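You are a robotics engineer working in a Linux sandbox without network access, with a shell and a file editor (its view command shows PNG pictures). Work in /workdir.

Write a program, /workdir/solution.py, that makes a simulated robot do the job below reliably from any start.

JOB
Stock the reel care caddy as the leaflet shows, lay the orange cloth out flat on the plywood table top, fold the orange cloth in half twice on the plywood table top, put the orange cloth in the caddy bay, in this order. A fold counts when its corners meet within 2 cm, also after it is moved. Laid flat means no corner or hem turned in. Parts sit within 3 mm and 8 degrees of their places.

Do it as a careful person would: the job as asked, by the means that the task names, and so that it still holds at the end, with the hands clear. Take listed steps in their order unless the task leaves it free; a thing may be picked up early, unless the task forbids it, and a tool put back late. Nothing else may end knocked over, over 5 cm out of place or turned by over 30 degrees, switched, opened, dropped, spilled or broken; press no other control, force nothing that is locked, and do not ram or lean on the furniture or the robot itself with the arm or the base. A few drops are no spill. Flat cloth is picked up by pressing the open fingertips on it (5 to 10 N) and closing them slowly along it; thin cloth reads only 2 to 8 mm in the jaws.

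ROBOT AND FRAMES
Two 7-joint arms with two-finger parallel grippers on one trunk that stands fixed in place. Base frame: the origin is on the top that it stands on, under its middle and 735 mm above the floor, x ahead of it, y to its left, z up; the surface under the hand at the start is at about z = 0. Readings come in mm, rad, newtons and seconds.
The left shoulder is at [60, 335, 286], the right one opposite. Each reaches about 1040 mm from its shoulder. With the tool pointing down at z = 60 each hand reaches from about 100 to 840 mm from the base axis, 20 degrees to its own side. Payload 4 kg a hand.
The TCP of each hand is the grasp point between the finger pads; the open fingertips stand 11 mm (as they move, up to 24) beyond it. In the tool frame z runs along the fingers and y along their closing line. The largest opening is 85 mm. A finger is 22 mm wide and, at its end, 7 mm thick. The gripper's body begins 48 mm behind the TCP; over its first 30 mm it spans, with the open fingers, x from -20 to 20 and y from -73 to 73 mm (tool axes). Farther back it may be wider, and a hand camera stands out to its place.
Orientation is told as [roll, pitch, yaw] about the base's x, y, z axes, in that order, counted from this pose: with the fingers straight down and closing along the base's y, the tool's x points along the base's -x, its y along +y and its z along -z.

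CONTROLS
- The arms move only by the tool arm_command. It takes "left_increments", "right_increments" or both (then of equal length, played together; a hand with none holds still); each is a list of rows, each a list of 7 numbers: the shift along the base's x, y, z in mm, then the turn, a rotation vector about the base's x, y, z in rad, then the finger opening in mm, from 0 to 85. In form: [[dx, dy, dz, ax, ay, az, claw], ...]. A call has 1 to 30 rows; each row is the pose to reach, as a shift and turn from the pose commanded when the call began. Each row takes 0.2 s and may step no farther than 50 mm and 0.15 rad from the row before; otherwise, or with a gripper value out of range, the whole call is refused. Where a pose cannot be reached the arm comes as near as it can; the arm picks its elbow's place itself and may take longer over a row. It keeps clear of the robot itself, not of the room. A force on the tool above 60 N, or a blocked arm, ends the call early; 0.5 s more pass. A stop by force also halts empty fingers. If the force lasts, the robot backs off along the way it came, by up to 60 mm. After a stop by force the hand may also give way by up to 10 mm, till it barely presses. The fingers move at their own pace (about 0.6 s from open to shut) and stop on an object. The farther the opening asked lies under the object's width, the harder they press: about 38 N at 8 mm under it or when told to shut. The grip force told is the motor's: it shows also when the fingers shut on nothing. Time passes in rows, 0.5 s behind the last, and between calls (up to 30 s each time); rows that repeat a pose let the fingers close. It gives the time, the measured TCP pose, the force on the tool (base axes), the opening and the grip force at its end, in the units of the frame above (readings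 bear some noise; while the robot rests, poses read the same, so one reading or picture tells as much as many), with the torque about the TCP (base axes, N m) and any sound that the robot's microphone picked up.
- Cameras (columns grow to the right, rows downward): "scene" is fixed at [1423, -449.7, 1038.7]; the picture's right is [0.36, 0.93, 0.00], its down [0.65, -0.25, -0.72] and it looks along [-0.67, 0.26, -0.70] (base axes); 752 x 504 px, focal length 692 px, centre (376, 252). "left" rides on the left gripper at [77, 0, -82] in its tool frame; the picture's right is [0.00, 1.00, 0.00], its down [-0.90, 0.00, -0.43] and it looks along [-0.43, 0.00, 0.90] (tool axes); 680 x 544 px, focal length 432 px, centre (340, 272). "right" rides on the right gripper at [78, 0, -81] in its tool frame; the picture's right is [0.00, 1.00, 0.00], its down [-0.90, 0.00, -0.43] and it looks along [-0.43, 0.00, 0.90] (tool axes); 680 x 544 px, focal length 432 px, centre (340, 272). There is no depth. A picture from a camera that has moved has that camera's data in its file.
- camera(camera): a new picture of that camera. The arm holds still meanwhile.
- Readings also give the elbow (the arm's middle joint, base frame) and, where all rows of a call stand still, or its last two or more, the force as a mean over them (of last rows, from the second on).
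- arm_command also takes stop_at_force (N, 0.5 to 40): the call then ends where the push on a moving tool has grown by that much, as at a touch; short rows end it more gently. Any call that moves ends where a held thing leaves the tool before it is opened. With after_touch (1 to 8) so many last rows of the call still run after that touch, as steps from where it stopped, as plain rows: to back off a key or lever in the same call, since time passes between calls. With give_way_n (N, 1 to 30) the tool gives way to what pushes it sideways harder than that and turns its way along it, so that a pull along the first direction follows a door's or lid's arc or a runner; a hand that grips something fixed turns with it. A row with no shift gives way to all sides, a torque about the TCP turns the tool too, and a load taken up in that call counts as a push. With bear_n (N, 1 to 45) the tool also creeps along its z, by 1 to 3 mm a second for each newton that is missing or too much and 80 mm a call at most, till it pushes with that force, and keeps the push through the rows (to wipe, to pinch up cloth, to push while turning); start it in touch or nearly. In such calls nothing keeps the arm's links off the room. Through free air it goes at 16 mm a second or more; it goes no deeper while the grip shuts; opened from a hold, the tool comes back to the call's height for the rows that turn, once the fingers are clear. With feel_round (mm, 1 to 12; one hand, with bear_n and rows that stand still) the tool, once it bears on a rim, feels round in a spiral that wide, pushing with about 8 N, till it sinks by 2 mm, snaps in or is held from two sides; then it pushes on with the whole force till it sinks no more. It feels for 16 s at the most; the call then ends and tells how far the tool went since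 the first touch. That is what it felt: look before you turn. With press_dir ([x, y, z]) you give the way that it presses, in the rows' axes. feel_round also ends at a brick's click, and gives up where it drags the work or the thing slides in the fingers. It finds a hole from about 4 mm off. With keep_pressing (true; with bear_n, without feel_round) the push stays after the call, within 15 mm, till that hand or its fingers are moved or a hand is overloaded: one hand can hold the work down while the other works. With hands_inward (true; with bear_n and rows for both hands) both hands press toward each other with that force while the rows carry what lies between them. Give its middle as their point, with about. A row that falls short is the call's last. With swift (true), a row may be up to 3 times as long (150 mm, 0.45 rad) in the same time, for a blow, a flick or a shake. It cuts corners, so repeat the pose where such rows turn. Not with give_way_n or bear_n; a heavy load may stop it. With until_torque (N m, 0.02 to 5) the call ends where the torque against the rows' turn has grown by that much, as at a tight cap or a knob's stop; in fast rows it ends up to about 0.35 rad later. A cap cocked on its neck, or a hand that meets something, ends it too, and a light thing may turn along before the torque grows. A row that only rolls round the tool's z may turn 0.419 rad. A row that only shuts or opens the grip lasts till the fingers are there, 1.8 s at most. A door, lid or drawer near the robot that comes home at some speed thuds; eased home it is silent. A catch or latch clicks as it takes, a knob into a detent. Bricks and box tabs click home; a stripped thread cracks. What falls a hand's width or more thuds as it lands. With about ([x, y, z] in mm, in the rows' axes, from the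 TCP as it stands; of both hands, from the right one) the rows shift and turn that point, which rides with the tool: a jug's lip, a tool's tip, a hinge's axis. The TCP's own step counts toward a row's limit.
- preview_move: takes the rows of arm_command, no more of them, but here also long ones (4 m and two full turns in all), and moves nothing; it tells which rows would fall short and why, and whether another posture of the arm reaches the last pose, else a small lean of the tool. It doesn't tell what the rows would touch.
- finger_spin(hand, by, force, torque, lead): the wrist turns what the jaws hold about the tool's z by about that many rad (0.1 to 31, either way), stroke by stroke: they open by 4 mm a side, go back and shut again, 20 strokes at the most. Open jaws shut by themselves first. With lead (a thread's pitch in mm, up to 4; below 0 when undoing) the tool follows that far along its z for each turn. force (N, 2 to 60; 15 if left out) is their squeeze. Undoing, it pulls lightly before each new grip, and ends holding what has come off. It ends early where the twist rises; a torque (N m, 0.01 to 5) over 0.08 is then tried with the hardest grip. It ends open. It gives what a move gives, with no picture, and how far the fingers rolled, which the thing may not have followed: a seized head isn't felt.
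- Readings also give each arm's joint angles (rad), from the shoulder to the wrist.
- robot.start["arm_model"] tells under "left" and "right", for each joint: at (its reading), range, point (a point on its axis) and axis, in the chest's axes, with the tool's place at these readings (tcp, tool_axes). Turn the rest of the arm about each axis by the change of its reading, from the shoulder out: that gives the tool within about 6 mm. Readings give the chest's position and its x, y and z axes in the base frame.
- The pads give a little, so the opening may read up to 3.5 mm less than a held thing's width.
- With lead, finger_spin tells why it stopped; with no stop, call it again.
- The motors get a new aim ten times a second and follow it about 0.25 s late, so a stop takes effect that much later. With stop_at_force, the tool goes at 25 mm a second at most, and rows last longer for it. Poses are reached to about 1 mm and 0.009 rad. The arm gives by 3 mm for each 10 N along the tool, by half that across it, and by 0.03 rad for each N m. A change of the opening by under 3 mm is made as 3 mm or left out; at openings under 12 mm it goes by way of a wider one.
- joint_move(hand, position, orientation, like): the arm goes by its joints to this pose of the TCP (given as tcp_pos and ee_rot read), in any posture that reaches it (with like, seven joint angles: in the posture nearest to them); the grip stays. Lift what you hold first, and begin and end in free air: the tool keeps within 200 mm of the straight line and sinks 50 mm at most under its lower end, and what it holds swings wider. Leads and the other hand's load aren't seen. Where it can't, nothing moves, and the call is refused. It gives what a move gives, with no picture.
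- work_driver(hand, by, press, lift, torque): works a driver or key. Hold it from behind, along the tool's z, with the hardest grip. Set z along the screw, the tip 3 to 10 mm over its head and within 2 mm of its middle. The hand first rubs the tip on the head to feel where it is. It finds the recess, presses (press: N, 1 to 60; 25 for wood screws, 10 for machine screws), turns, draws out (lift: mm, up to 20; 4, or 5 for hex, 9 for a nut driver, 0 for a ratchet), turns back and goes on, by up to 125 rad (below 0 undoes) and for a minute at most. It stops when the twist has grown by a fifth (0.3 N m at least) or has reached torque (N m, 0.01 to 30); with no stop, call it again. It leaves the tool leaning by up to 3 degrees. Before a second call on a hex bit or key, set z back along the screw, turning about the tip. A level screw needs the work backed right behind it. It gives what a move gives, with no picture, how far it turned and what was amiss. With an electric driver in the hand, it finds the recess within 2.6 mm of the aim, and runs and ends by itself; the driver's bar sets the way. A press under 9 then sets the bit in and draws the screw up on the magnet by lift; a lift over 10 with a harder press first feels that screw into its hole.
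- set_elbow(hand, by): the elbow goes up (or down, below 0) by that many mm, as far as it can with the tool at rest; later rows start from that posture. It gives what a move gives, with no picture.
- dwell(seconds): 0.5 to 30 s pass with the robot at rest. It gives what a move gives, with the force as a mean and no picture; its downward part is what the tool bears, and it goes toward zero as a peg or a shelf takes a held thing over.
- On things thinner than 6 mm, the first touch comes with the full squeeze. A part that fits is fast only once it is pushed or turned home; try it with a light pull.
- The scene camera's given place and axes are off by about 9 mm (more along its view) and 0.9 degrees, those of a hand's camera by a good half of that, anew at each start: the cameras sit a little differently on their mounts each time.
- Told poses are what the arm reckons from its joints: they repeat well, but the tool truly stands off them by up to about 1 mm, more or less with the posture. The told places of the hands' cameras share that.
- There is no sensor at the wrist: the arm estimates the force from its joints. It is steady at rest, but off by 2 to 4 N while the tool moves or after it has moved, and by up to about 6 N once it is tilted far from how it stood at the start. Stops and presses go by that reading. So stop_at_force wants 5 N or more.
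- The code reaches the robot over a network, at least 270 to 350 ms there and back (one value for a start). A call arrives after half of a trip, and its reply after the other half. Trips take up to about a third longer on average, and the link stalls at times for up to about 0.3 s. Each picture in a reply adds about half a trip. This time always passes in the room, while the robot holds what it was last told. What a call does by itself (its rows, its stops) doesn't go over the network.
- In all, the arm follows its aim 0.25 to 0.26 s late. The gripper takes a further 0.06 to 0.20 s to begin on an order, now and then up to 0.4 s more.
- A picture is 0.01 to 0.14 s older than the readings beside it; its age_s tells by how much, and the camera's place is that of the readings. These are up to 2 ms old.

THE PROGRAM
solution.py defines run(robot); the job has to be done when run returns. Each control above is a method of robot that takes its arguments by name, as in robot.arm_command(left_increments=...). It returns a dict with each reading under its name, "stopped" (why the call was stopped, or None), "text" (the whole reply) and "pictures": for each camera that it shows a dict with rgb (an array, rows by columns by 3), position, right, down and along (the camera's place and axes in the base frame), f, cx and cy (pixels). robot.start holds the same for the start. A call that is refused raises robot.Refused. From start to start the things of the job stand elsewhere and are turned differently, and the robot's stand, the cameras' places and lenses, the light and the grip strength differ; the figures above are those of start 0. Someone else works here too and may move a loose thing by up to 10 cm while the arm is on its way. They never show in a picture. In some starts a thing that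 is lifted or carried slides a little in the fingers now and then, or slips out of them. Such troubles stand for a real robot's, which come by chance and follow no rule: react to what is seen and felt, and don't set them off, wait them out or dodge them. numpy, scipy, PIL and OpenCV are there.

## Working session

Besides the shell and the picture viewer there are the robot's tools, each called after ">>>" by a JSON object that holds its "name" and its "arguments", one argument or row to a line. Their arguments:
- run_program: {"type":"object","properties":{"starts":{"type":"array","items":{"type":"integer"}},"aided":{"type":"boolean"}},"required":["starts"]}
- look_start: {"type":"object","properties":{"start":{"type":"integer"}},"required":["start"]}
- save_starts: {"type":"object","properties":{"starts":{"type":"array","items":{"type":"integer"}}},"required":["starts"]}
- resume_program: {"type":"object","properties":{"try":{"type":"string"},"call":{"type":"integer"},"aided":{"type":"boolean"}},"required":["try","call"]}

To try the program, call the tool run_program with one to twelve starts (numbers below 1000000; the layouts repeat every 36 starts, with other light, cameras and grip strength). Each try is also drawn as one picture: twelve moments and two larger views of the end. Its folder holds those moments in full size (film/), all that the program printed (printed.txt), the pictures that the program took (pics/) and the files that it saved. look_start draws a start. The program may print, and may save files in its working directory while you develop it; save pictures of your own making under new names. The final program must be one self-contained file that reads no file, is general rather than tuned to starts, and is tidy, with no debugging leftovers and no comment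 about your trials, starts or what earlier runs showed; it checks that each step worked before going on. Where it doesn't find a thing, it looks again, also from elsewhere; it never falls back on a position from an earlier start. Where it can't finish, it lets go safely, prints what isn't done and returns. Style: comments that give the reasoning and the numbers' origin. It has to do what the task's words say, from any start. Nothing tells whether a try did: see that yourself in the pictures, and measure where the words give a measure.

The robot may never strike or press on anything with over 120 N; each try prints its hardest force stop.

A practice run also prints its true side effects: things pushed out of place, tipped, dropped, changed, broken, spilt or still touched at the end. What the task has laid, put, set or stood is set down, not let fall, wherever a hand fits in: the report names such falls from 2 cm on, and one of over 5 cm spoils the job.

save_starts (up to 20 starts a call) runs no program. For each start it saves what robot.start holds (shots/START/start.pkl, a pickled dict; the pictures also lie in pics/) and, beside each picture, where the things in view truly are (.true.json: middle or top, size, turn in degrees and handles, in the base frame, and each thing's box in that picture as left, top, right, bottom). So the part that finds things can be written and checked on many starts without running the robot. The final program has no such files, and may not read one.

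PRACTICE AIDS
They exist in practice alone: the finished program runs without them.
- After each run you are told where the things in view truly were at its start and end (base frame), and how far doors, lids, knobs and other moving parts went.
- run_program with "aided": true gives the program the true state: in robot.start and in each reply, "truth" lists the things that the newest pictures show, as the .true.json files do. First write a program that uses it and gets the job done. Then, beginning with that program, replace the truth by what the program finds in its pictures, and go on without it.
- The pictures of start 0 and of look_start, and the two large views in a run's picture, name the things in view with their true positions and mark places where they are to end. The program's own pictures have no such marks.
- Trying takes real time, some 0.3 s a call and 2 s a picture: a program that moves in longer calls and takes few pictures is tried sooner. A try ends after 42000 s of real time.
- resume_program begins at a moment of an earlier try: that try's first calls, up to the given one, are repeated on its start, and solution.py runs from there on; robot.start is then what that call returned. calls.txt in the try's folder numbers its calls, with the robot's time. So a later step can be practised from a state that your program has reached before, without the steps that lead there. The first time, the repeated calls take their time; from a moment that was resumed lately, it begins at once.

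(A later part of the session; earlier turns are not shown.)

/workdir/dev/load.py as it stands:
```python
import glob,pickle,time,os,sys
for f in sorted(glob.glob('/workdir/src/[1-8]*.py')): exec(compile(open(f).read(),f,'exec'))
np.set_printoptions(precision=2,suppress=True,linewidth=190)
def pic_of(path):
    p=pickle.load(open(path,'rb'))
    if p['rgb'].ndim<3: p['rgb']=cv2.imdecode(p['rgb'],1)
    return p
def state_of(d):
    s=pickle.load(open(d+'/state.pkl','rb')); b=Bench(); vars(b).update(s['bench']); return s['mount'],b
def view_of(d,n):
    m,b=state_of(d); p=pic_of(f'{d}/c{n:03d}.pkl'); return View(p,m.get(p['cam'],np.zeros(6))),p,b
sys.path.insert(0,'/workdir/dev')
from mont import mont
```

>>> {"name": "run_program", "arguments": {
  "starts": [1,33,5,4,7,8,12,14,16,18,20,21],
  "aided": true
}}

```text
start 1: the program ran to its end; ended at 772 s after 297 calls; force stops 0; side effects: none; picture: runs/053_start1/film.png
truly, at the start (base frame, mm): grease jar middle [310.0, -206.0, 32.0], turned -3.0 degrees; polish jar middle [211.0, -107.0, 36.0], turned -87.0 degrees; cleaner bottle middle [258.0, -159.0, 52.0], turned -45.0 degrees; reel oil bottle middle [388.0, -164.0, 49.0], turned 12.0 degrees; swab tube middle [296.0, -76.0, 49.0], turned -64.0 degrees; wax stick middle [250.0, -33.0, 40.0], turned -102.0 degrees; graphite tube middle [344.0, -118.0, 46.0], turned -26.0 degrees; orange cloth middle [638.0, -416.0, 19.0], its own corners [[525.0, -418.0, 3.0], [619.0, -446.0, 1.0], [632.0, -518.0, 20.0], [703.0, -278.0, 1.0]], 30% lying open; plywood table top top [313.0, -104.0, 0.0], turned -45.0 degrees; caddy bay top [295.0, -122.0, 8.0], turned -45.0 degrees; caddy leaflet middle [479.0, 113.0, 133.0], turned -42.0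 degrees; reel care caddy middle [313.0, -104.0, 14.0], turned -45.0 degrees
truly, at the end (base frame, mm): grease jar middle [316.0, 48.0, 32.0], turned -4.0 degrees; polish jar middle [349.0, 13.0, 36.0], turned -87.0 degrees; cleaner bottle middle [380.0, -17.0, 52.0], turned -45.0 degrees; reel oil bottle middle [408.0, -46.0, 49.0], turned 11.0 degrees; swab tube middle [433.0, -72.0, 49.0], turned -65.0 degrees; wax stick middle [454.0, -93.0, 40.0], turned -104.0 degrees; graphite tube middle [475.0, -114.0, 46.0], turned -27.0 degrees; orange cloth middle [308.0, -129.0, 16.0], its own corners [[319.0, -147.0, 9.0], [407.0, -137.0, 23.0], [410.0, -124.0, 10.0], [412.0, -132.0, 9.0]], 24% lying open; plywood table top top [313.0, -104.0, 0.0], turned -45.0 degrees; caddy bay top [295.0, -123.0, 8.0], turned -46.0 degrees

start 33: the program ran to its end; ended at 866 s after 329 calls; force stops 0; side effects: none; picture: runs/053_start33/film.png
truly, at the start (base frame, mm): grease jar middle [274.0, -312.0, 32.0], turned -3.0 degrees; polish jar middle [175.0, -214.0, 36.0], turned -87.0 degrees; cleaner bottle middle [223.0, -265.0, 52.0], turned -45.0 degrees; reel oil bottle middle [352.0, -270.0, 49.0], turned 12.0 degrees; swab tube middle [261.0, -182.0, 49.0], turned -64.0 degrees; wax stick middle [214.0, -139.0, 40.0], turned -102.0 degrees; graphite tube middle [309.0, -224.0, 46.0], turned -26.0 degrees; orange cloth middle [649.0, -482.0, 20.0], its own corners [[540.0, -499.0, 15.0], [634.0, -507.0, 1.0], [687.0, -574.0, 44.0], [696.0, -367.0, 1.0]], 31% lying open; plywood table top top [278.0, -210.0, 0.0], turned -45.0 degrees; caddy leaflet middle [479.0, -28.0, 133.0], turned -45.0 degrees; reel care caddy middle [278.0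, -210.0, 14.0], turned -45.0 degrees
truly, at the end (base frame, mm): grease jar middle [274.0, -52.0, 32.0], turned -2.0 degrees; polish jar middle [308.0, -85.0, 36.0], turned -86.0 degrees; cleaner bottle middle [339.0, -115.0, 52.0], turned -45.0 degrees; reel oil bottle middle [368.0, -144.0, 49.0], turned 12.0 degrees; swab tube middle [393.0, -169.0, 49.0], turned -62.0 degrees; wax stick middle [415.0, -191.0, 40.0], turned -101.0 degrees; graphite tube middle [435.0, -210.0, 46.0], turned -27.0 degrees; orange cloth middle [272.0, -236.0, 13.0], its own corners [[380.0, -236.0, 10.0], [375.0, -243.0, 11.0], [376.0, -236.0, 13.0], [367.0, -235.0, 27.0]], 25% lying open; plywood table top top [278.0, -210.0, 0.0], turned -45.0 degrees; caddy bay top [257.0, -223.0, 8.0], turned -44.0 degrees

start 5: the program ran to its end; ended at 1132 s after 438 calls; force stops 0; side effects: none; picture: runs/053_start5/film.png
truly, at the start (base frame, mm): grease jar middle [465.0, -77.0, 32.0], turned 42.0 degrees; polish jar middle [325.0, -77.0, 36.0], turned -42.0 degrees; cleaner bottle middle [395.0, -80.0, 52.0], turned 0.0 degrees; reel oil bottle middle [490.0, 8.0, 49.0], turned 57.0 degrees; swab tube middle [363.0, 6.0, 49.0], turned -19.0 degrees; wax stick middle [300.0, 3.0, 40.0], turned -57.0 degrees; graphite tube middle [427.0, 10.0, 46.0], turned 19.0 degrees; orange cloth middle [814.0, 4.0, 20.0], its own corners [[729.0, -65.0, 2.0], [802.0, -36.0, 1.0], [938.0, -69.0, 25.0], [774.0, 142.0, 1.0]], 33% lying open; plywood table top top [395.0, -2.0, 0.0], turned 0.0 degrees; caddy bay top [395.0, -28.0, 8.0], turned 0.0 degrees; caddy leaflet middle [419.0, 267.0, 133.0], turned 3.0 degrees; reel care caddy middle [395.0, -2.0,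 14.0], turned 0.0 degrees
truly, at the end (base frame, mm): grease jar middle [288.0, 107.0, 32.0], turned 42.0 degrees; polish jar middle [337.0, 106.0, 36.0], turned -42.0 degrees; cleaner bottle middle [380.0, 107.0, 52.0], turned 0.0 degrees; reel oil bottle middle [420.0, 107.0, 49.0], turned 57.0 degrees; swab tube middle [455.0, 106.0, 49.0], turned -19.0 degrees; wax stick middle [486.0, 107.0, 40.0], turned -56.0 degrees; graphite tube middle [515.0, 106.0, 46.0], turned 20.0 degrees; orange cloth middle [791.0, -73.0, 3.0], its own corners [[879.0, 88.0, 5.0], [663.0, 63.0, 26.0], [649.0, -231.0, 1.0], [864.0, -204.0, 4.0]], 83% lying open; plywood table top top [395.0, -2.0, 0.0], turned 0.0 degrees; caddy bay top [395.0, -27.0, 8.0], turned 0.0 degrees; caddy leaflet middle [419.0, 265.0, 133.0], turned 2.0 degrees

start 4: the program ran to its end; ended at 1116 s after 433 calls; force stops 0; side effects: none; picture: runs/053_start4/film.png
truly, at the start (base frame, mm): grease jar middle [515.0, -77.0, 32.0], turned 42.0 degrees; polish jar middle [375.0, -77.0, 36.0], turned -42.0 degrees; cleaner bottle middle [445.0, -80.0, 52.0], turned 0.0 degrees; reel oil bottle middle [540.0, 8.0, 49.0], turned 57.0 degrees; swab tube middle [413.0, 6.0, 49.0], turned -19.0 degrees; wax stick middle [350.0, 3.0, 40.0], turned -57.0 degrees; graphite tube middle [477.0, 10.0, 46.0], turned 19.0 degrees; orange cloth middle [906.0, 44.0, 20.0], its own corners [[852.0, -45.0, 8.0], [923.0, 16.0, 1.0], [984.0, -21.0, 1.0], [855.0, 149.0, 1.0]], 24% lying open; plywood table top top [445.0, -2.0, 0.0], turned 0.0 degrees; caddy bay top [445.0, -28.0, 8.0], turned 0.0 degrees; caddy leaflet middle [485.0, 263.0, 133.0], turned -4.0 degrees; reel care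 caddy middle [445.0, -2.0, 14.0], turned 0.0 degrees
truly, at the end (base frame, mm): grease jar middle [338.0, 107.0, 32.0], turned 42.0 degrees; polish jar middle [385.0, 107.0, 36.0], turned -42.0 degrees; cleaner bottle middle [429.0, 106.0, 52.0], turned 0.0 degrees; reel oil bottle middle [470.0, 106.0, 49.0], turned 57.0 degrees; swab tube middle [505.0, 107.0, 49.0], turned -20.0 degrees; wax stick middle [536.0, 106.0, 40.0], turned -57.0 degrees; graphite tube middle [564.0, 106.0, 46.0], turned 18.0 degrees; orange cloth middle [868.0, -59.0, 8.0], its own corners [[772.0, -104.0, 11.0], [950.0, 72.0, 1.0], [952.0, 74.0, 3.0], [938.0, -220.0, 13.0]], 47% lying open; plywood table top top [445.0, -2.0, 0.0], turned 0.0 degrees; caddy bay top [445.0, -28.0, 8.0], turned 0.0 degrees; caddy leaflet middle [485.0, 263.0, 133.0], turned -4.0 degrees

start 7: the program ran to its end; ended at 1346 s after 508 calls; force stops 0; side effects: none; picture: runs/053_start7/film.png
truly, at the start (base frame, mm): grease jar middle [515.0, -77.0, 32.0], turned 42.0 degrees; polish jar middle [375.0, -77.0, 36.0], turned -42.0 degrees; cleaner bottle middle [445.0, -80.0, 52.0], turned 0.0 degrees; reel oil bottle middle [540.0, 8.0, 49.0], turned 57.0 degrees; swab tube middle [413.0, 6.0, 49.0], turned -19.0 degrees; wax stick middle [350.0, 3.0, 40.0], turned -57.0 degrees; graphite tube middle [477.0, 10.0, 46.0], turned 19.0 degrees; orange cloth middle [891.0, -31.0, 21.0], its own corners [[849.0, -123.0, 8.0], [891.0, -68.0, 1.0], [979.0, -51.0, 28.0], [795.0, 62.0, 1.0]], 30% lying open; plywood table top top [445.0, -2.0, 0.0], turned 0.0 degrees; caddy bay top [445.0, -28.0, 8.0], turned 0.0 degrees; caddy leaflet middle [413.0, 271.0, 133.0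], turned -2.0 degrees; reel care caddy middle [445.0, -2.0, 14.0], turned 0.0 degrees
truly, at the end (base frame, mm): grease jar middle [337.0, 106.0, 32.0], turned 42.0 degrees; polish jar middle [386.0, 106.0, 36.0], turned -42.0 degrees; cleaner bottle middle [430.0, 106.0, 52.0], turned 0.0 degrees; reel oil bottle middle [469.0, 105.0, 49.0], turned 57.0 degrees; swab tube middle [505.0, 106.0, 49.0], turned -19.0 degrees; wax stick middle [536.0, 105.0, 40.0], turned -57.0 degrees; graphite tube middle [564.0, 105.0, 46.0], turned 17.0 degrees; orange cloth middle [461.0, -35.0, 13.0], its own corners [[537.0, -106.0, 13.0], [531.0, -99.0, 40.0], [537.0, -102.0, 9.0], [507.0, -68.0, 11.0]], 26% lying open; plywood table top top [445.0, -2.0, 0.0], turned 0.0 degrees; caddy bay top [445.0, -28.0, 8.0], turned 0.0 degrees; caddy leaflet middle [412.0, 271.0, 133.0], turned -3.0 degrees

start 8: the program ran to its end; ended at 1226 s after 455 calls; force stops 0; side effects: none; picture: runs/053_start8/film.png
truly, at the start (base frame, mm): grease jar middle [515.0, -77.0, 32.0], turned 42.0 degrees; polish jar middle [375.0, -77.0, 36.0], turned -42.0 degrees; cleaner bottle middle [445.0, -80.0, 52.0], turned 0.0 degrees; reel oil bottle middle [540.0, 8.0, 49.0], turned 57.0 degrees; swab tube middle [413.0, 6.0, 49.0], turned -19.0 degrees; wax stick middle [350.0, 3.0, 40.0], turned -57.0 degrees; graphite tube middle [477.0, 10.0, 46.0], turned 19.0 degrees; orange cloth middle [881.0, 63.0, 23.0], its own corners [[817.0, -15.0, 7.0], [889.0, 44.0, 2.0], [927.0, 11.0, 1.0], [799.0, 151.0, 1.0]], 24% lying open; plywood table top top [445.0, -2.0, 0.0], turned 0.0 degrees; caddy bay top [445.0, -28.0, 8.0], turned 0.0 degrees; caddy leaflet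 middle [409.0, 267.0, 133.0], turned -2.0 degrees; reel care caddy middle [445.0, -2.0, 14.0], turned 0.0 degrees
truly, at the end (base frame, mm): grease jar middle [335.0, 105.0, 32.0], turned 42.0 degrees; polish jar middle [383.0, 106.0, 36.0], turned -41.0 degrees; cleaner bottle middle [427.0, 107.0, 52.0], turned 1.0 degrees; reel oil bottle middle [468.0, 108.0, 49.0], turned 57.0 degrees; swab tube middle [502.0, 108.0, 49.0], turned -19.0 degrees; wax stick middle [535.0, 108.0, 40.0], turned -56.0 degrees; graphite tube middle [563.0, 109.0, 46.0], turned 20.0 degrees; orange cloth middle [458.0, -27.0, 13.0], its own corners [[529.0, 50.0, 15.0], [534.0, 37.0, 21.0], [537.0, 50.0, 9.0], [517.0, 41.0, 20.0]], 26% lying open; plywood table top top [445.0, -2.0, 0.0], turned 0.0 degrees; caddy bay top [445.0, -27.0, 8.0], turned 1.0 degrees; caddy leaflet middle [408.0, 268.0, 133.0], turned -3.0 degrees

start 12: the program ran to its end; ended at 1129 s after 437 calls; force stops 0; side effects: none; picture: runs/053_start12/film.png
truly, at the start (base frame, mm): grease jar middle [515.0, -77.0, 32.0], turned 42.0 degrees; polish jar middle [375.0, -77.0, 36.0], turned -42.0 degrees; cleaner bottle middle [445.0, -80.0, 52.0], turned 0.0 degrees; reel oil bottle middle [540.0, 8.0, 49.0], turned 57.0 degrees; swab tube middle [413.0, 6.0, 49.0], turned -19.0 degrees; wax stick middle [350.0, 3.0, 40.0], turned -57.0 degrees; graphite tube middle [477.0, 10.0, 46.0], turned 19.0 degrees; orange cloth middle [870.0, -6.0, 19.0], its own corners [[817.0, -95.0, 7.0], [878.0, -32.0, 1.0], [954.0, -48.0, 20.0], [770.0, 82.0, 1.0]], 28% lying open; plywood table top top [445.0, -2.0, 0.0], turned 0.0 degrees; caddy bay top [445.0, -28.0, 8.0], turned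 0.0 degrees; caddy leaflet middle [408.0, 273.0, 133.0], turned -3.0 degrees; reel care caddy middle [445.0, -2.0, 14.0], turned 0.0 degrees
truly, at the end (base frame, mm): grease jar middle [338.0, 106.0, 32.0], turned 42.0 degrees; polish jar middle [385.0, 105.0, 36.0], turned -42.0 degrees; cleaner bottle middle [428.0, 105.0, 52.0], turned 0.0 degrees; reel oil bottle middle [469.0, 105.0, 49.0], turned 57.0 degrees; swab tube middle [505.0, 106.0, 49.0], turned -19.0 degrees; wax stick middle [536.0, 105.0, 40.0], turned -57.0 degrees; graphite tube middle [564.0, 105.0, 46.0], turned 19.0 degrees; orange cloth middle [770.0, -45.0, 4.0], its own corners [[633.0, -206.0, 1.0], [646.0, 72.0, 29.0], [923.0, 109.0, 5.0], [900.0, -186.0, 12.0]], 85% lying open; plywood table top top [445.0, -2.0, 0.0], turned 0.0 degrees; caddy bay top [445.0, -28.0, 8.0], turned 0.0 degrees; caddy leaflet middle [408.0, 273.0, 133.0], turned -3.0 degrees

start 14: the program ran to its end; ended at 667 s after 277 calls; force stops 0; side effects: none; picture: runs/053_start14/film.png
truly, at the start (base frame, mm): grease jar middle [515.0, -77.0, 32.0], turned 42.0 degrees; polish jar middle [375.0, -77.0, 36.0], turned -42.0 degrees; cleaner bottle middle [445.0, -80.0, 52.0], turned 0.0 degrees; reel oil bottle middle [540.0, 8.0, 49.0], turned 57.0 degrees; swab tube middle [413.0, 6.0, 49.0], turned -19.0 degrees; wax stick middle [350.0, 3.0, 40.0], turned -57.0 degrees; graphite tube middle [477.0, 10.0, 46.0], turned 19.0 degrees; orange cloth middle [896.0, 60.0, 21.0], its own corners [[825.0, -6.0, 12.0], [896.0, 38.0, 1.0], [963.0, -32.0, 12.0], [879.0, 176.0, 1.0]], 24% lying open; plywood table top top [445.0, -2.0, 0.0], turned 0.0 degrees; caddy bay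 top [445.0, -28.0, 8.0], turned 0.0 degrees; caddy leaflet middle [467.0, 275.0, 133.0], turned 0.0 degrees; reel care caddy middle [445.0, -2.0, 14.0], turned 0.0 degrees
truly, at the end (base frame, mm): grease jar middle [338.0, 106.0, 32.0], turned 41.0 degrees; polish jar middle [385.0, 105.0, 36.0], turned -42.0 degrees; cleaner bottle middle [429.0, 106.0, 52.0], turned 0.0 degrees; reel oil bottle middle [469.0, 105.0, 49.0], turned 57.0 degrees; swab tube middle [505.0, 106.0, 49.0], turned -18.0 degrees; wax stick middle [536.0, 105.0, 40.0], turned -57.0 degrees; graphite tube middle [564.0, 106.0, 46.0], turned 19.0 degrees; orange cloth middle [457.0, -34.0, 13.0], its own corners [[535.0, -107.0, 11.0], [533.0, -95.0, 15.0], [539.0, -101.0, 9.0], [538.0, -97.0, 11.0]], 25% lying open; plywood table top top [445.0, -2.0, 0.0], turned 0.0 degrees; caddy bay top [445.0, -28.0, 8.0], turned 0.0 degrees; caddy leaflet middle [467.0, 275.0, 133.0], turned 0.0 degrees

start 16: the program ran to its end; ended at 1128 s after 436 calls; force stops 0; side effects: none; picture: runs/053_start16/film.png
truly, at the start (base frame, mm): grease jar middle [515.0, -77.0, 32.0], turned 42.0 degrees; polish jar middle [375.0, -77.0, 36.0], turned -42.0 degrees; cleaner bottle middle [445.0, -80.0, 52.0], turned 0.0 degrees; reel oil bottle middle [540.0, 8.0, 49.0], turned 57.0 degrees; swab tube middle [413.0, 6.0, 49.0], turned -19.0 degrees; wax stick middle [350.0, 3.0, 40.0], turned -57.0 degrees; graphite tube middle [477.0, 10.0, 46.0], turned 19.0 degrees; orange cloth middle [903.0, 50.0, 21.0], its own corners [[841.0, -41.0, 5.0], [916.0, 22.0, 1.0], [1020.0, 24.0, 45.0], [823.0, 160.0, 1.0]], 30% lying open; plywood table top top [445.0, -2.0, 0.0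], turned 0.0 degrees; caddy bay top [445.0, -28.0, 8.0], turned 0.0 degrees; caddy leaflet middle [439.0, 265.0, 133.0], turned 2.0 degrees; reel care caddy middle [445.0, -2.0, 14.0], turned 0.0 degrees
truly, at the end (base frame, mm): grease jar middle [339.0, 106.0, 32.0], turned 42.0 degrees; polish jar middle [386.0, 107.0, 36.0], turned -42.0 degrees; cleaner bottle middle [430.0, 107.0, 52.0], turned 0.0 degrees; reel oil bottle middle [469.0, 107.0, 49.0], turned 57.0 degrees; swab tube middle [505.0, 106.0, 49.0], turned -20.0 degrees; wax stick middle [537.0, 106.0, 40.0], turned -57.0 degrees; graphite tube middle [565.0, 106.0, 46.0], turned 19.0 degrees; orange cloth middle [804.0, -81.0, 3.0], its own corners [[967.0, -215.0, 15.0], [678.0, -231.0, 15.0], [639.0, 58.0, 1.0], [927.0, 55.0, 1.0]], 89% lying open; plywood table top top [445.0, -2.0, 0.0], turned 0.0 degrees; caddy bay top [445.0, -28.0, 8.0], turned 0.0 degrees; caddy leaflet middle [440.0, 264.0, 133.0], turned 2.0 degrees

start 18: the program ran to its end; ended at 697 s after 282 calls; force stops 0; side effects: none; picture: runs/053_start18/film.png
truly, at the start (base frame, mm): grease jar middle [515.0, -77.0, 32.0], turned 42.0 degrees; polish jar middle [375.0, -77.0, 36.0], turned -42.0 degrees; cleaner bottle middle [445.0, -80.0, 52.0], turned 0.0 degrees; reel oil bottle middle [540.0, 8.0, 49.0], turned 57.0 degrees; swab tube middle [413.0, 6.0, 49.0], turned -19.0 degrees; wax stick middle [350.0, 3.0, 40.0], turned -57.0 degrees; graphite tube middle [477.0, 10.0, 46.0], turned 19.0 degrees; orange cloth middle [865.0, 12.0, 20.0], its own corners [[833.0, -79.0, 12.0], [878.0, -16.0, 1.0], [945.0, -4.0, 5.0], [744.0, 96.0, 1.0]], 30% lying open; plywood table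 top top [445.0, -2.0, 0.0], turned 0.0 degrees; caddy bay top [445.0, -28.0, 8.0], turned 0.0 degrees; caddy leaflet middle [410.0, 260.0, 133.0], turned 0.0 degrees; reel care caddy middle [445.0, -2.0, 14.0], turned 0.0 degrees
truly, at the end (base frame, mm): grease jar middle [338.0, 105.0, 32.0], turned 42.0 degrees; polish jar middle [385.0, 106.0, 36.0], turned -42.0 degrees; cleaner bottle middle [429.0, 106.0, 52.0], turned -1.0 degrees; reel oil bottle middle [470.0, 106.0, 49.0], turned 57.0 degrees; swab tube middle [505.0, 106.0, 49.0], turned -16.0 degrees; wax stick middle [536.0, 106.0, 40.0], turned 27.0 degrees; graphite tube middle [564.0, 106.0, 46.0], turned 18.0 degrees; orange cloth middle [457.0, -26.0, 12.0], its own corners [[534.0, 49.0, 9.0], [528.0, 32.0, 34.0], [534.0, 44.0, 15.0], [536.0, 42.0, 12.0]], 26% lying open; plywood table top top [445.0, -2.0, 0.0], turned 0.0 degrees; caddy bay top [445.0, -28.0, 8.0], turned 0.0 degrees; caddy leaflet middle [409.0, 260.0, 133.0], turned 0.0 degrees

start 20: the program ran to its end; ended at 903 s after 352 calls; force stops 0; side effects: none; picture: runs/053_start20/film.png
truly, at the start (base frame, mm): grease jar middle [515.0, -77.0, 32.0], turned 42.0 degrees; polish jar middle [375.0, -77.0, 36.0], turned -42.0 degrees; cleaner bottle middle [445.0, -80.0, 52.0], turned 0.0 degrees; reel oil bottle middle [540.0, 8.0, 49.0], turned 57.0 degrees; swab tube middle [413.0, 6.0, 49.0], turned -19.0 degrees; wax stick middle [350.0, 3.0, 40.0], turned -57.0 degrees; graphite tube middle [477.0, 10.0, 46.0], turned 19.0 degrees; orange cloth middle [878.0, 45.0, 23.0], its own corners [[830.0, -37.0, 8.0], [891.0, 23.0, 2.0], [937.0, -19.0, 1.0], [815.0, 133.0, 1.0]], 21%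 lying open; plywood table top top [445.0, -2.0, 0.0], turned 0.0 degrees; caddy bay top [445.0, -28.0, 8.0], turned 0.0 degrees; caddy leaflet middle [443.0, 258.0, 133.0], turned 0.0 degrees; reel care caddy middle [445.0, -2.0, 14.0], turned 0.0 degrees
truly, at the end (base frame, mm): grease jar middle [339.0, 105.0, 32.0], turned 35.0 degrees; polish jar middle [388.0, 104.0, 36.0], turned -42.0 degrees; cleaner bottle middle [431.0, 105.0, 52.0], turned 0.0 degrees; reel oil bottle middle [471.0, 105.0, 49.0], turned 57.0 degrees; swab tube middle [505.0, 104.0, 49.0], turned -18.0 degrees; wax stick middle [538.0, 104.0, 40.0], turned -58.0 degrees; graphite tube middle [566.0, 104.0, 46.0], turned 18.0 degrees; orange cloth middle [454.0, -39.0, 12.0], its own corners [[537.0, -104.0, 12.0], [525.0, -105.0, 17.0], [538.0, -103.0, 9.0], [538.0, -107.0, 10.0]], 26% lying open; plywood table top top [445.0, -2.0, 0.0], turned 0.0 degrees; caddy bay top [446.0, -29.0, 8.0], turned 0.0 degrees; caddy leaflet middle [443.0, 258.0, 133.0], turned 0.0 degrees

start 21: the program ran to its end; ended at 775 s after 310 calls; force stops 0; side effects: none; picture: runs/053_start21/film.png
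truly, at the start (base frame, mm): grease jar middle [515.0, -77.0, 32.0], turned 42.0 degrees; polish jar middle [375.0, -77.0, 36.0], turned -42.0 degrees; cleaner bottle middle [445.0, -80.0, 52.0], turned 0.0 degrees; reel oil bottle middle [540.0, 8.0, 49.0], turned 57.0 degrees; swab tube middle [413.0, 6.0, 49.0], turned -19.0 degrees; wax stick middle [350.0, 3.0, 40.0], turned -57.0 degrees; graphite tube middle [477.0, 10.0, 46.0], turned 19.0 degrees; orange cloth middle [911.0, 70.0, 21.0], its own corners [[858.0, -6.0, 22.0], [915.0, 32.0, 2.0], [965.0, 11.0, 25.0], [846.0, 164.0, 1.0]], 26% lying open; plywood table top top [445.0, -2.0, 0.0], turned 0.0 degrees; caddy bay top [445.0, -28.0, 8.0], turned 0.0 degrees; caddy leaflet middle [452.0, 276.0, 133.0], turned 2.0 degrees; reel care caddy middle [445.0, -2.0, 14.0], turned 0.0 degrees
truly, at the end (base frame, mm): grease jar middle [338.0, 105.0, 32.0], turned 42.0 degrees; polish jar middle [386.0, 105.0, 36.0], turned -42.0 degrees; cleaner bottle middle [430.0, 105.0, 52.0], turned 0.0 degrees; reel oil bottle middle [470.0, 105.0, 49.0], turned 57.0 degrees; swab tube middle [504.0, 105.0, 49.0], turned -19.0 degrees; wax stick middle [536.0, 104.0, 40.0], turned -58.0 degrees; graphite tube middle [564.0, 105.0, 46.0], turned 19.0 degrees; orange cloth middle [454.0, -35.0, 12.0], its own corners [[529.0, -104.0, 19.0], [533.0, -99.0, 9.0], [534.0, -106.0, 14.0], [534.0, -99.0, 20.0]], 27% lying open; plywood table top top [445.0, -2.0, 0.0], turned 0.0 degrees; caddy bay top [445.0, -29.0, 8.0], turned 0.0 degrees; caddy leaflet middle [452.0, 276.0, 133.0], turned 2.0 degrees
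```

```bash
cd /workdir; python3 dev/ev2.py '053_start*' -n | cut -c1-900; python3 dev/g5.py '053_start*'; python3 dev/cg.py '053_start*'
```

```text
053_start1: stocked@358 30#144 s 49#166 s 96#185 FLAT@489#185 50#216 [ok [6,-4,-1,-3,0] G[28,31]] fold1+#216 sl 51#240 26#253 [ok [3,2,2,-1,1] G29] fold2+#253 sl 27#272 sl 27#282 24#295 [ok [5,-12,-3,4,4] G94] stowed+#295 done@766
053_start4: stocked@315 24#136 s 45#157 s 75#176 s 96#195 w 96#202 s 98#221 FLAT@554#221 51#247 [BAD [13,2,6,0,1] G[13,41]] fold1-#247 51#249 s 95#267 FLAT@669#267 52#291 [BAD [-9,-7,14,23,-2] G[5,64]] fold1-#291 52#293 s 92#311 s 97#330 FLAT@831#330 sl 96#337 fold1-#337 96#339 w 98#347 F 85#362 s 97#381 FLAT@974#381 50#407 [BAD [6,-4,9,1,-1] G[4,25]] fold1-#407 50#411 s 47#432 timeup@1111
053_start5: stocked@334 33#146 s 43#165 MISS s 44#175 MISS s 45#185 s 82#205 s 82#227 s 96#249 w w 98#257 w w 96#268 w 95#273 s 98#295 w 98#300 F 79#321 s 85#341 s 92#359 s 93#379 s 96#398 w 99#403 F 82#417 w 84#422 MISS F 83#432 w 83#437 timeup@1127
053_start7: stocked@304 30#136 s 45#155 s 46#174 s 83#192 s 79#212 s 81#232 s 86#252 s 97#272 w 98#278 FLAT@722#278 sl 98#285 50#315 [BAD [2,-1,1,4,0] G[6,28]] fold1-#315 50#317 s 48#337 s 53#358 s 56#376 s 59#397 s 96#416 FLAT@1100#416 sl 95#423 49#448 [ok [8,-2,-1,0,0] G[18,45]] fold1+#448 sl 49#463 27#474 [ok [3,2,9,2,0] G38] fold2+#474 sl 27#488 sl 26#495 26#507 [ok [7,4,-4,-5,1] G48] stowed+#507 done@1341
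053_start8: stocked@345 24#148 s 65#168 slip s 47#191 slip MISS s 47#201 49#213 DRAG s 43#228 s 47#246 s 74#267 74#282 DRAG s 38#297 s 41#318 s 92#340 s 96#359 w 96#364 w 96#370 FLAT@984#370 51#398 [ok [3,4,9,-4,0] G[14,29]] fold1+#398 sl 50#417 26#428 [ok [5,8,8,1,4] G13] fold2+#428 sl 25#442 26#454 [ok [9,-4,7,1,1] G24] stowed+#454 done@1221
053_start12: stocked@314 28#142 s 61#162 s 80#183 80#195 DRAG s 35#210 s 71#232 s 78#250 s 97#268 FLAT@671#268 52#292 [ok [11,-1,5,7,1] G[9,15]] fold1+#292 sl 51#310 sl 52#317 27#328 [ok [7,7,6,3,3] G38] fold2+#328 sl 27#342 25#354 [BAD [6,-5,9,6,-5] G54] stowed-#354 25#356 DRAG s 44#372 s 65#395 s 86#417 s 85#436 timeup@1124
053_start14: stocked@304 24#136 s 65#171 s 97#191 FLAT@438#191 50#216 [ok [13,-1,0,0,2] G[7,7]] fold1+#216 sl 51#232 sl 51#239 26#250 [ok [2,2,7,0,-1] G14] fold2+#250 sl 27#264 25#276 [ok [7,0,-4,-11,0] G12] stowed+#276 done@661
053_start16: stocked@312 30#144 s 55#166 s 80#184 s 98#202 FLAT@476#202 50#227 [ok [6,4,2,2,-1] G[5,11]] fold1+#227 sl 51#246 26#257 [ok [8,2,7,3,2] G18] fold2+#257 sl 26#272 24#283 [BAD [-3,-14,14,-12,1] G14] stowed-#283 24#285 22#298 DRAG s 17#313 20#328 DRAG s 36#344 s 42#365 slip MISS s 43#375 s 56#394 s 60#414 s 89#435 timeup@1123
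053_start18: slip stocked@327 30#147 s 55#167 s 96#189 w 98#194 FLAT@458#194 52#217 [ok [6,5,11,0,-2] G[6,6]] fold1+#217 sl 51#235 sl 52#242 27#253 [ok [3,2,11,6,0] G29] fold2+#253 sl 27#267 26#281 [ok [5,-2,5,0,-2] G30] stowed+#281 done@692
053_start20: slip stocked@368 21#161 s 50#180 s 69#200 MISS s 72#211 s 83#232 s 81#251 s 97#271 FLAT@684#271 50#296 [ok [3,3,4,3,-3] G[5,12]] fold1+#296 sl 50#314 27#325 [ok [12,2,1,1,-2] G13] fold2+#325 sl 27#340 26#351 [ok [7,-4,-2,4,-5] G15] stowed+#351 done@898
053_start21: stocked@336 26#152 s 59#174 s 82#193 s 86#211 s 96#229 FLAT@558#229 51#254 [ok [9,3,6,0,2] G[7,8]] fold1+#254 sl 50#272 27#283 [ok [5,2,4,-1,0] G11] fold2+#283 sl 26#297 27#309 [ok [4,-1,2,5,-2] G11] stowed+#309 done@770
053_start33: stocked@363 31#153 DRAG s 36#168 s 50#191 s 54#212 s 98#236 FLAT@618#236 52#260 [ok [3,2,10,0,1] G[5,10]] fold1+#260 sl 53#277 sl 53#284 27#295 [ok [5,0,4,4,0] G17] fold2+#295 sl 26#309 sl 26#316 25#327 [ok [9,5,-3,0,2] G21] stowed+#327 done@859
053_start1   f2 a   2 b   7  inner-outer: top a   7 b  15 bot a  -3 b  28 | bay a  36 b  24  all b [ 0 55 48 55]
053_start7   f2 a  11 b   9  inner-outer: top a  10 b   5 bot a -36 b -15 | bay a  17 b  11  all b [  0 -28   0  -6]
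053_start8   f2 a   3 b   0  inner-outer: top a   6 b   9 bot a -11 b   2 | bay a   2 b -12  all b [  0  -3  -8 -20]
053_start12  f2 a -10 b -14  inner-outer: top a -19 b -30 bot a   3 b   5 | bay a -14 b -23  all b [  0   1 -41  -4]
053_start14  f2 a  -3 b   4  inner-outer: top a  13 b   0 bot a  -5 b   3 | bay a   2 b  -5  all b [ 0 -1 -4 -6]
053_start16  f2 a  -4 b  12  inner-outer: top a  -1 b   2 bot a   3 b  11 | bay a  -5 b   7  all b [ 0 12 14 12]
053_start18  f2 a -10 b   4  inner-outer: top a  12 b   3 bot a  -4 b   3 | bay a  -8 b  -4  all b [ 0  2  0 -5]
053_start20  f2 a  -4 b   0  inner-outer: top a  -1 b  11 bot a   3 b   1 | bay a  -1 b  -7  all b [  0  -1  -1 -13]
053_start21  f2 a   0 b   3  inner-outer: top a   5 b  -3 bot a   6 b   4 | bay a  -1 b  -2  all b [ 0  0 -4  1]
053_start33  f2 a  -2 b  -1  inner-outer: top a   6 b   6 bot a  -6 b   4 | bay a  -1 b  -7  all b [  0   2  -3 -10]
[-2.51  3.11 -1.01 -4.15]
```

View /workdir/tmp/v.jpg

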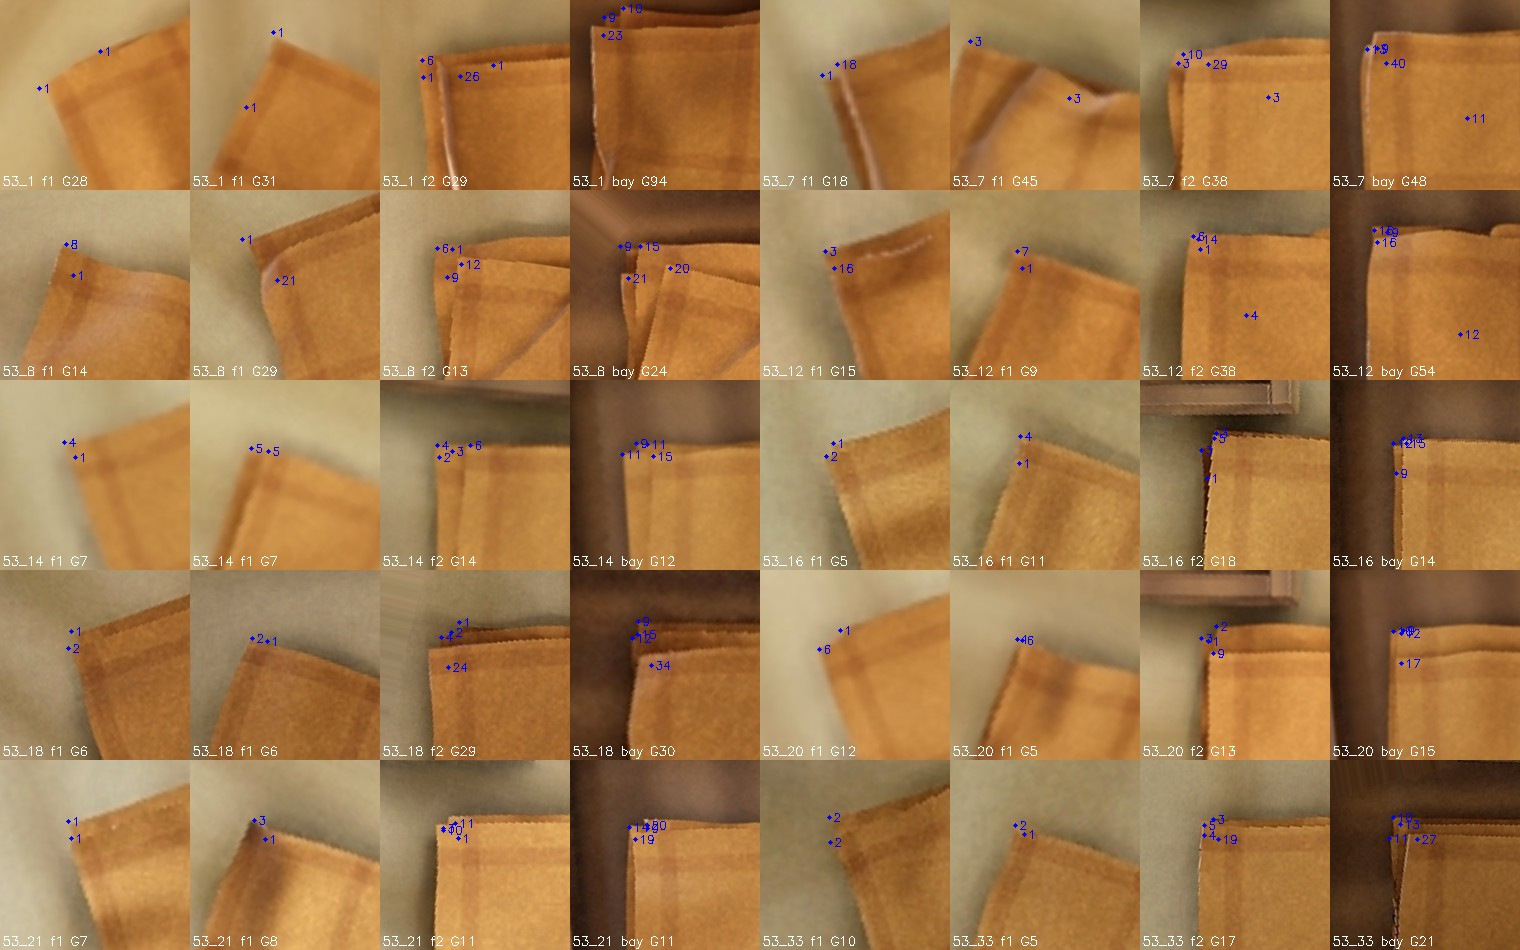

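```bash
cd /workdir; wc -l src/*; cat src/85_fold.py
```

```text
    80 src/10_head.py
    52 src/20_view.py
   181 src/25_arms.py
   136 src/30_caddy.py
   260 src/40_parts.py
   345 src/50_bench.py
   361 src/60_stock.py
   139 src/70_outline.py
   346 src/75_plan.py
   178 src/77_edge.py
   158 src/80_handling.py
   174 src/82_spread.py
   135 src/85_fold.py
    43 src/90_run.py
  2588 total
# ------------------------------------------------------- folding and stowing the cloth

def well_folded(outline, length, most=12):
    """Layers that lie apart make the outline larger than the folded cloth, or askew; a pleat that
    hides a corner dents it. A good fold is 3 mm over size, since its layers stand off the table."""
    return (np.abs(outline.excess(length, SIDE / 2) - [2, 2, 2, 2, 0]).max() < most
            and outline.inside(border_of(outline.quad(), 50)).min() > -10)


class Folding(Spreading):
    """Folds the flat cloth twice and lays it in the bay."""

    def __init__(self, rig, bench):
        super().__init__(rig, bench)
        self.loose = None     # from the folded cloth's middle toward its loose corners
        for u in (200, 0, 400, -200):
            if bench.edge is None:
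                self.view_of(to_base(bench.frame(), (u, -300, 0)), 440)
        if bench.edge is None:
            raise Trouble("the table's edge wasn't found")
        self.places = {folding_over: edge_places(bench, SIDE, folding_over)}
        self.fold_lanes = Lanes(bench, FOLD, lambda quad: least_cost(itertools.islice(free_slides(bench, [
            (cost, end, place) for end in each_hem(quad)[1::2]
            for cost, place in self.places[folding_over][::2]]), 1), 15))

    def first_fold(self, outline):
        """Lift the cloth by its middle line, so that its halves hang face to face, and lay it
        down so. Gives the outline of the folded cloth, or None."""
        bench = self.bench
        for _ in range(4):
            quad = outline.quad()
            plan = fold_plan(bench, self.fold_lanes, quad)
            if plan:
                break
            if not self.slide([(cost, *hems) for cost, place in fold_places(bench, self.fold_lanes, quad)
                               for hems in zip(each_hem(quad), each_hem(place))]):
                break
            outline = self.look()
            if not outline.is_flat():
                break
        hold = plan and self.pinch(plan[0], RidgeHold)
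        if not hold:
            return None
        _, lane, way = plan
        # A corner that curls the wrong way may be tucked under at first; the drag bends it back.
        for rise in (way[:-4], way[-2:-6:-1]):
            self.carry(hold, rise, 25)
            self.lower(hold, way[-4:])
        self.withdraw(HANDS, 14, -32 * lane.trail)
        self.spot, self.held = laid_quad(lane, FOLD).mean(0), lane
        self.loose, self.doubled = lane.trail, True
        outline = self.look(400)
        return outline if well_folded(outline, SIDE) else None

    def pat(self, quad, count):
        """Press so many loose corners flat: their tips may curl up by 15 mm."""
        for k in np.argsort(quad @ self.loose)[-count:]:
            inward = unit(unit(quad[k - 1] - quad[k]) + unit(quad[k - 3] - quad[k]))
            self.stroke(at(quad[k] + inward * 38, 18), at(quad[k] + inward * 11, 8), np.zeros(3))

    def to_the_edge(self, quads, then, jut):
        """Slide the cloth till the first hem of one of these quads juts over the table's edge.
        Gives its quad then and the plan to take it there, or None."""
        bench, length = self.bench, length_of(quads[0])
        for _ in range(5):
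            jobs = [(cost, quad, target) for quad in quads
                    for cost, target in at_the_edge(bench, self.places[then], jut)]
            # Where no hand can turn it all the way, it is first drawn nearer.
            slid = self.slide(jobs) or self.slide([(cost, quad, quad + (target - quad).mean(0) / 2)
                                                   for cost, quad, target in jobs])
            if slid is None:
                break
            self.loose = turn(slid[1]) @ self.loose
            quad = hem_first(self.look(360).quad(), axis_of(slid[0]))
            axis = axis_of(quad)
            quad[:2] -= axis * max(length - length_of(quad) - 3, 0)   # what hangs down doesn't show
            quads = [quad]
            if abs(bench.overhang(quad[:2]).mean() - jut) < 3 and axis @ bench.edge[1] > np.cos(0.12):
                # The loose corners stray least if the hand is a little nearer to them.
                plan = clamp_plan(bench, quad, 13 * np.sign(np.cross(axis, UP) @ self.loose), then)
                if plan:
                    return quad, *plan[1:]
        return None

    def by_the_faces(self, quads, then, thickness):
        """Take a hem between the pads at the table's edge and lay it as then plans it. All its
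        layers are held if the jaws read that thickness: they read 2.4 on two layers and 4.0 on
        four, and one that they miss lies far back. True if that was done."""
        rig = self.rig
        for jut in (JUT, JUT + 4):
            plan = self.to_the_edge(quads, then, jut)
            if plan is None or not self.alone(plan[1], plan[2][0]):
                break
            quad, hand, take, lay, leave = plan
            rig.go(hand, *take[1:-1])
            if rig.go(hand, take[-1], stop_at_force=10):   # the reckoned force jumps at times
                rig.go(hand, take[-1], stop_at_force=10)
            rig.go(hand, *(changed(rig.pose(hand), opening=opening) for opening in (34, 20, 0, 0)))
            if rig.width(hand) > thickness:
                self.follow({hand: lay[:-5]}, 18)
                rig.wait(0.5)   # till it hangs still
                self.follow({hand: lay[-5:]}, 13)
                rig.go(hand, *leave, step=10)
                return True
            rig.go(hand, take[-1], *take[::-1], step=25)
            quads = [hem_first(self.look(360).quad(), axis_of(quad))]
        return False

    def second_fold(self, outline):
        """Lay one end of the strip on the other. Gives the outline of the folded cloth, or None."""
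        end = hem_first(outline.quad(), np.cross(UP, self.loose))
        self.pat(end, 2)
        if not self.by_the_faces([end, np.roll(end, 2, 0)], folding_over, 1.8):
            return None
        self.spot = self.spot + self.bench.edge[1] * SIDE / 4
        outline = self.look(320)
        return outline if well_folded(outline, SIDE / 2) else None

    def stow(self, outline):
        """Carry the cloth by the side where all four layers end, and lay it in the bay."""
        bench, quad = self.bench, hem_first(outline.quad(), -self.loose)
        self.loose = self.loose + bench.edge[1]
        self.pat(quad, 1)
        seen = self.view_of(to_base(bench.frame(), (0, 40, 0)), 360)
        if seen:
            bench.follow_caddy(*seen, 0.24)   # the containers hide much of the rack now
        self.places[into_bay] = edge_places(bench, SIDE / 2, into_bay)
        if not self.by_the_faces([quad], into_bay, 3.55):
            return False
        self.spot = to_base(bench.frame(), at(BAY_MIDDLE, 0))
        outline = self.look(320)
        local = from_base(bench.frame(), outline.border)[:, :2] - BAY_MIDDLE
        return (np.abs(local) < BAY_HALF + 6).all() and well_folded(outline, SIDE / 2, 15)
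```

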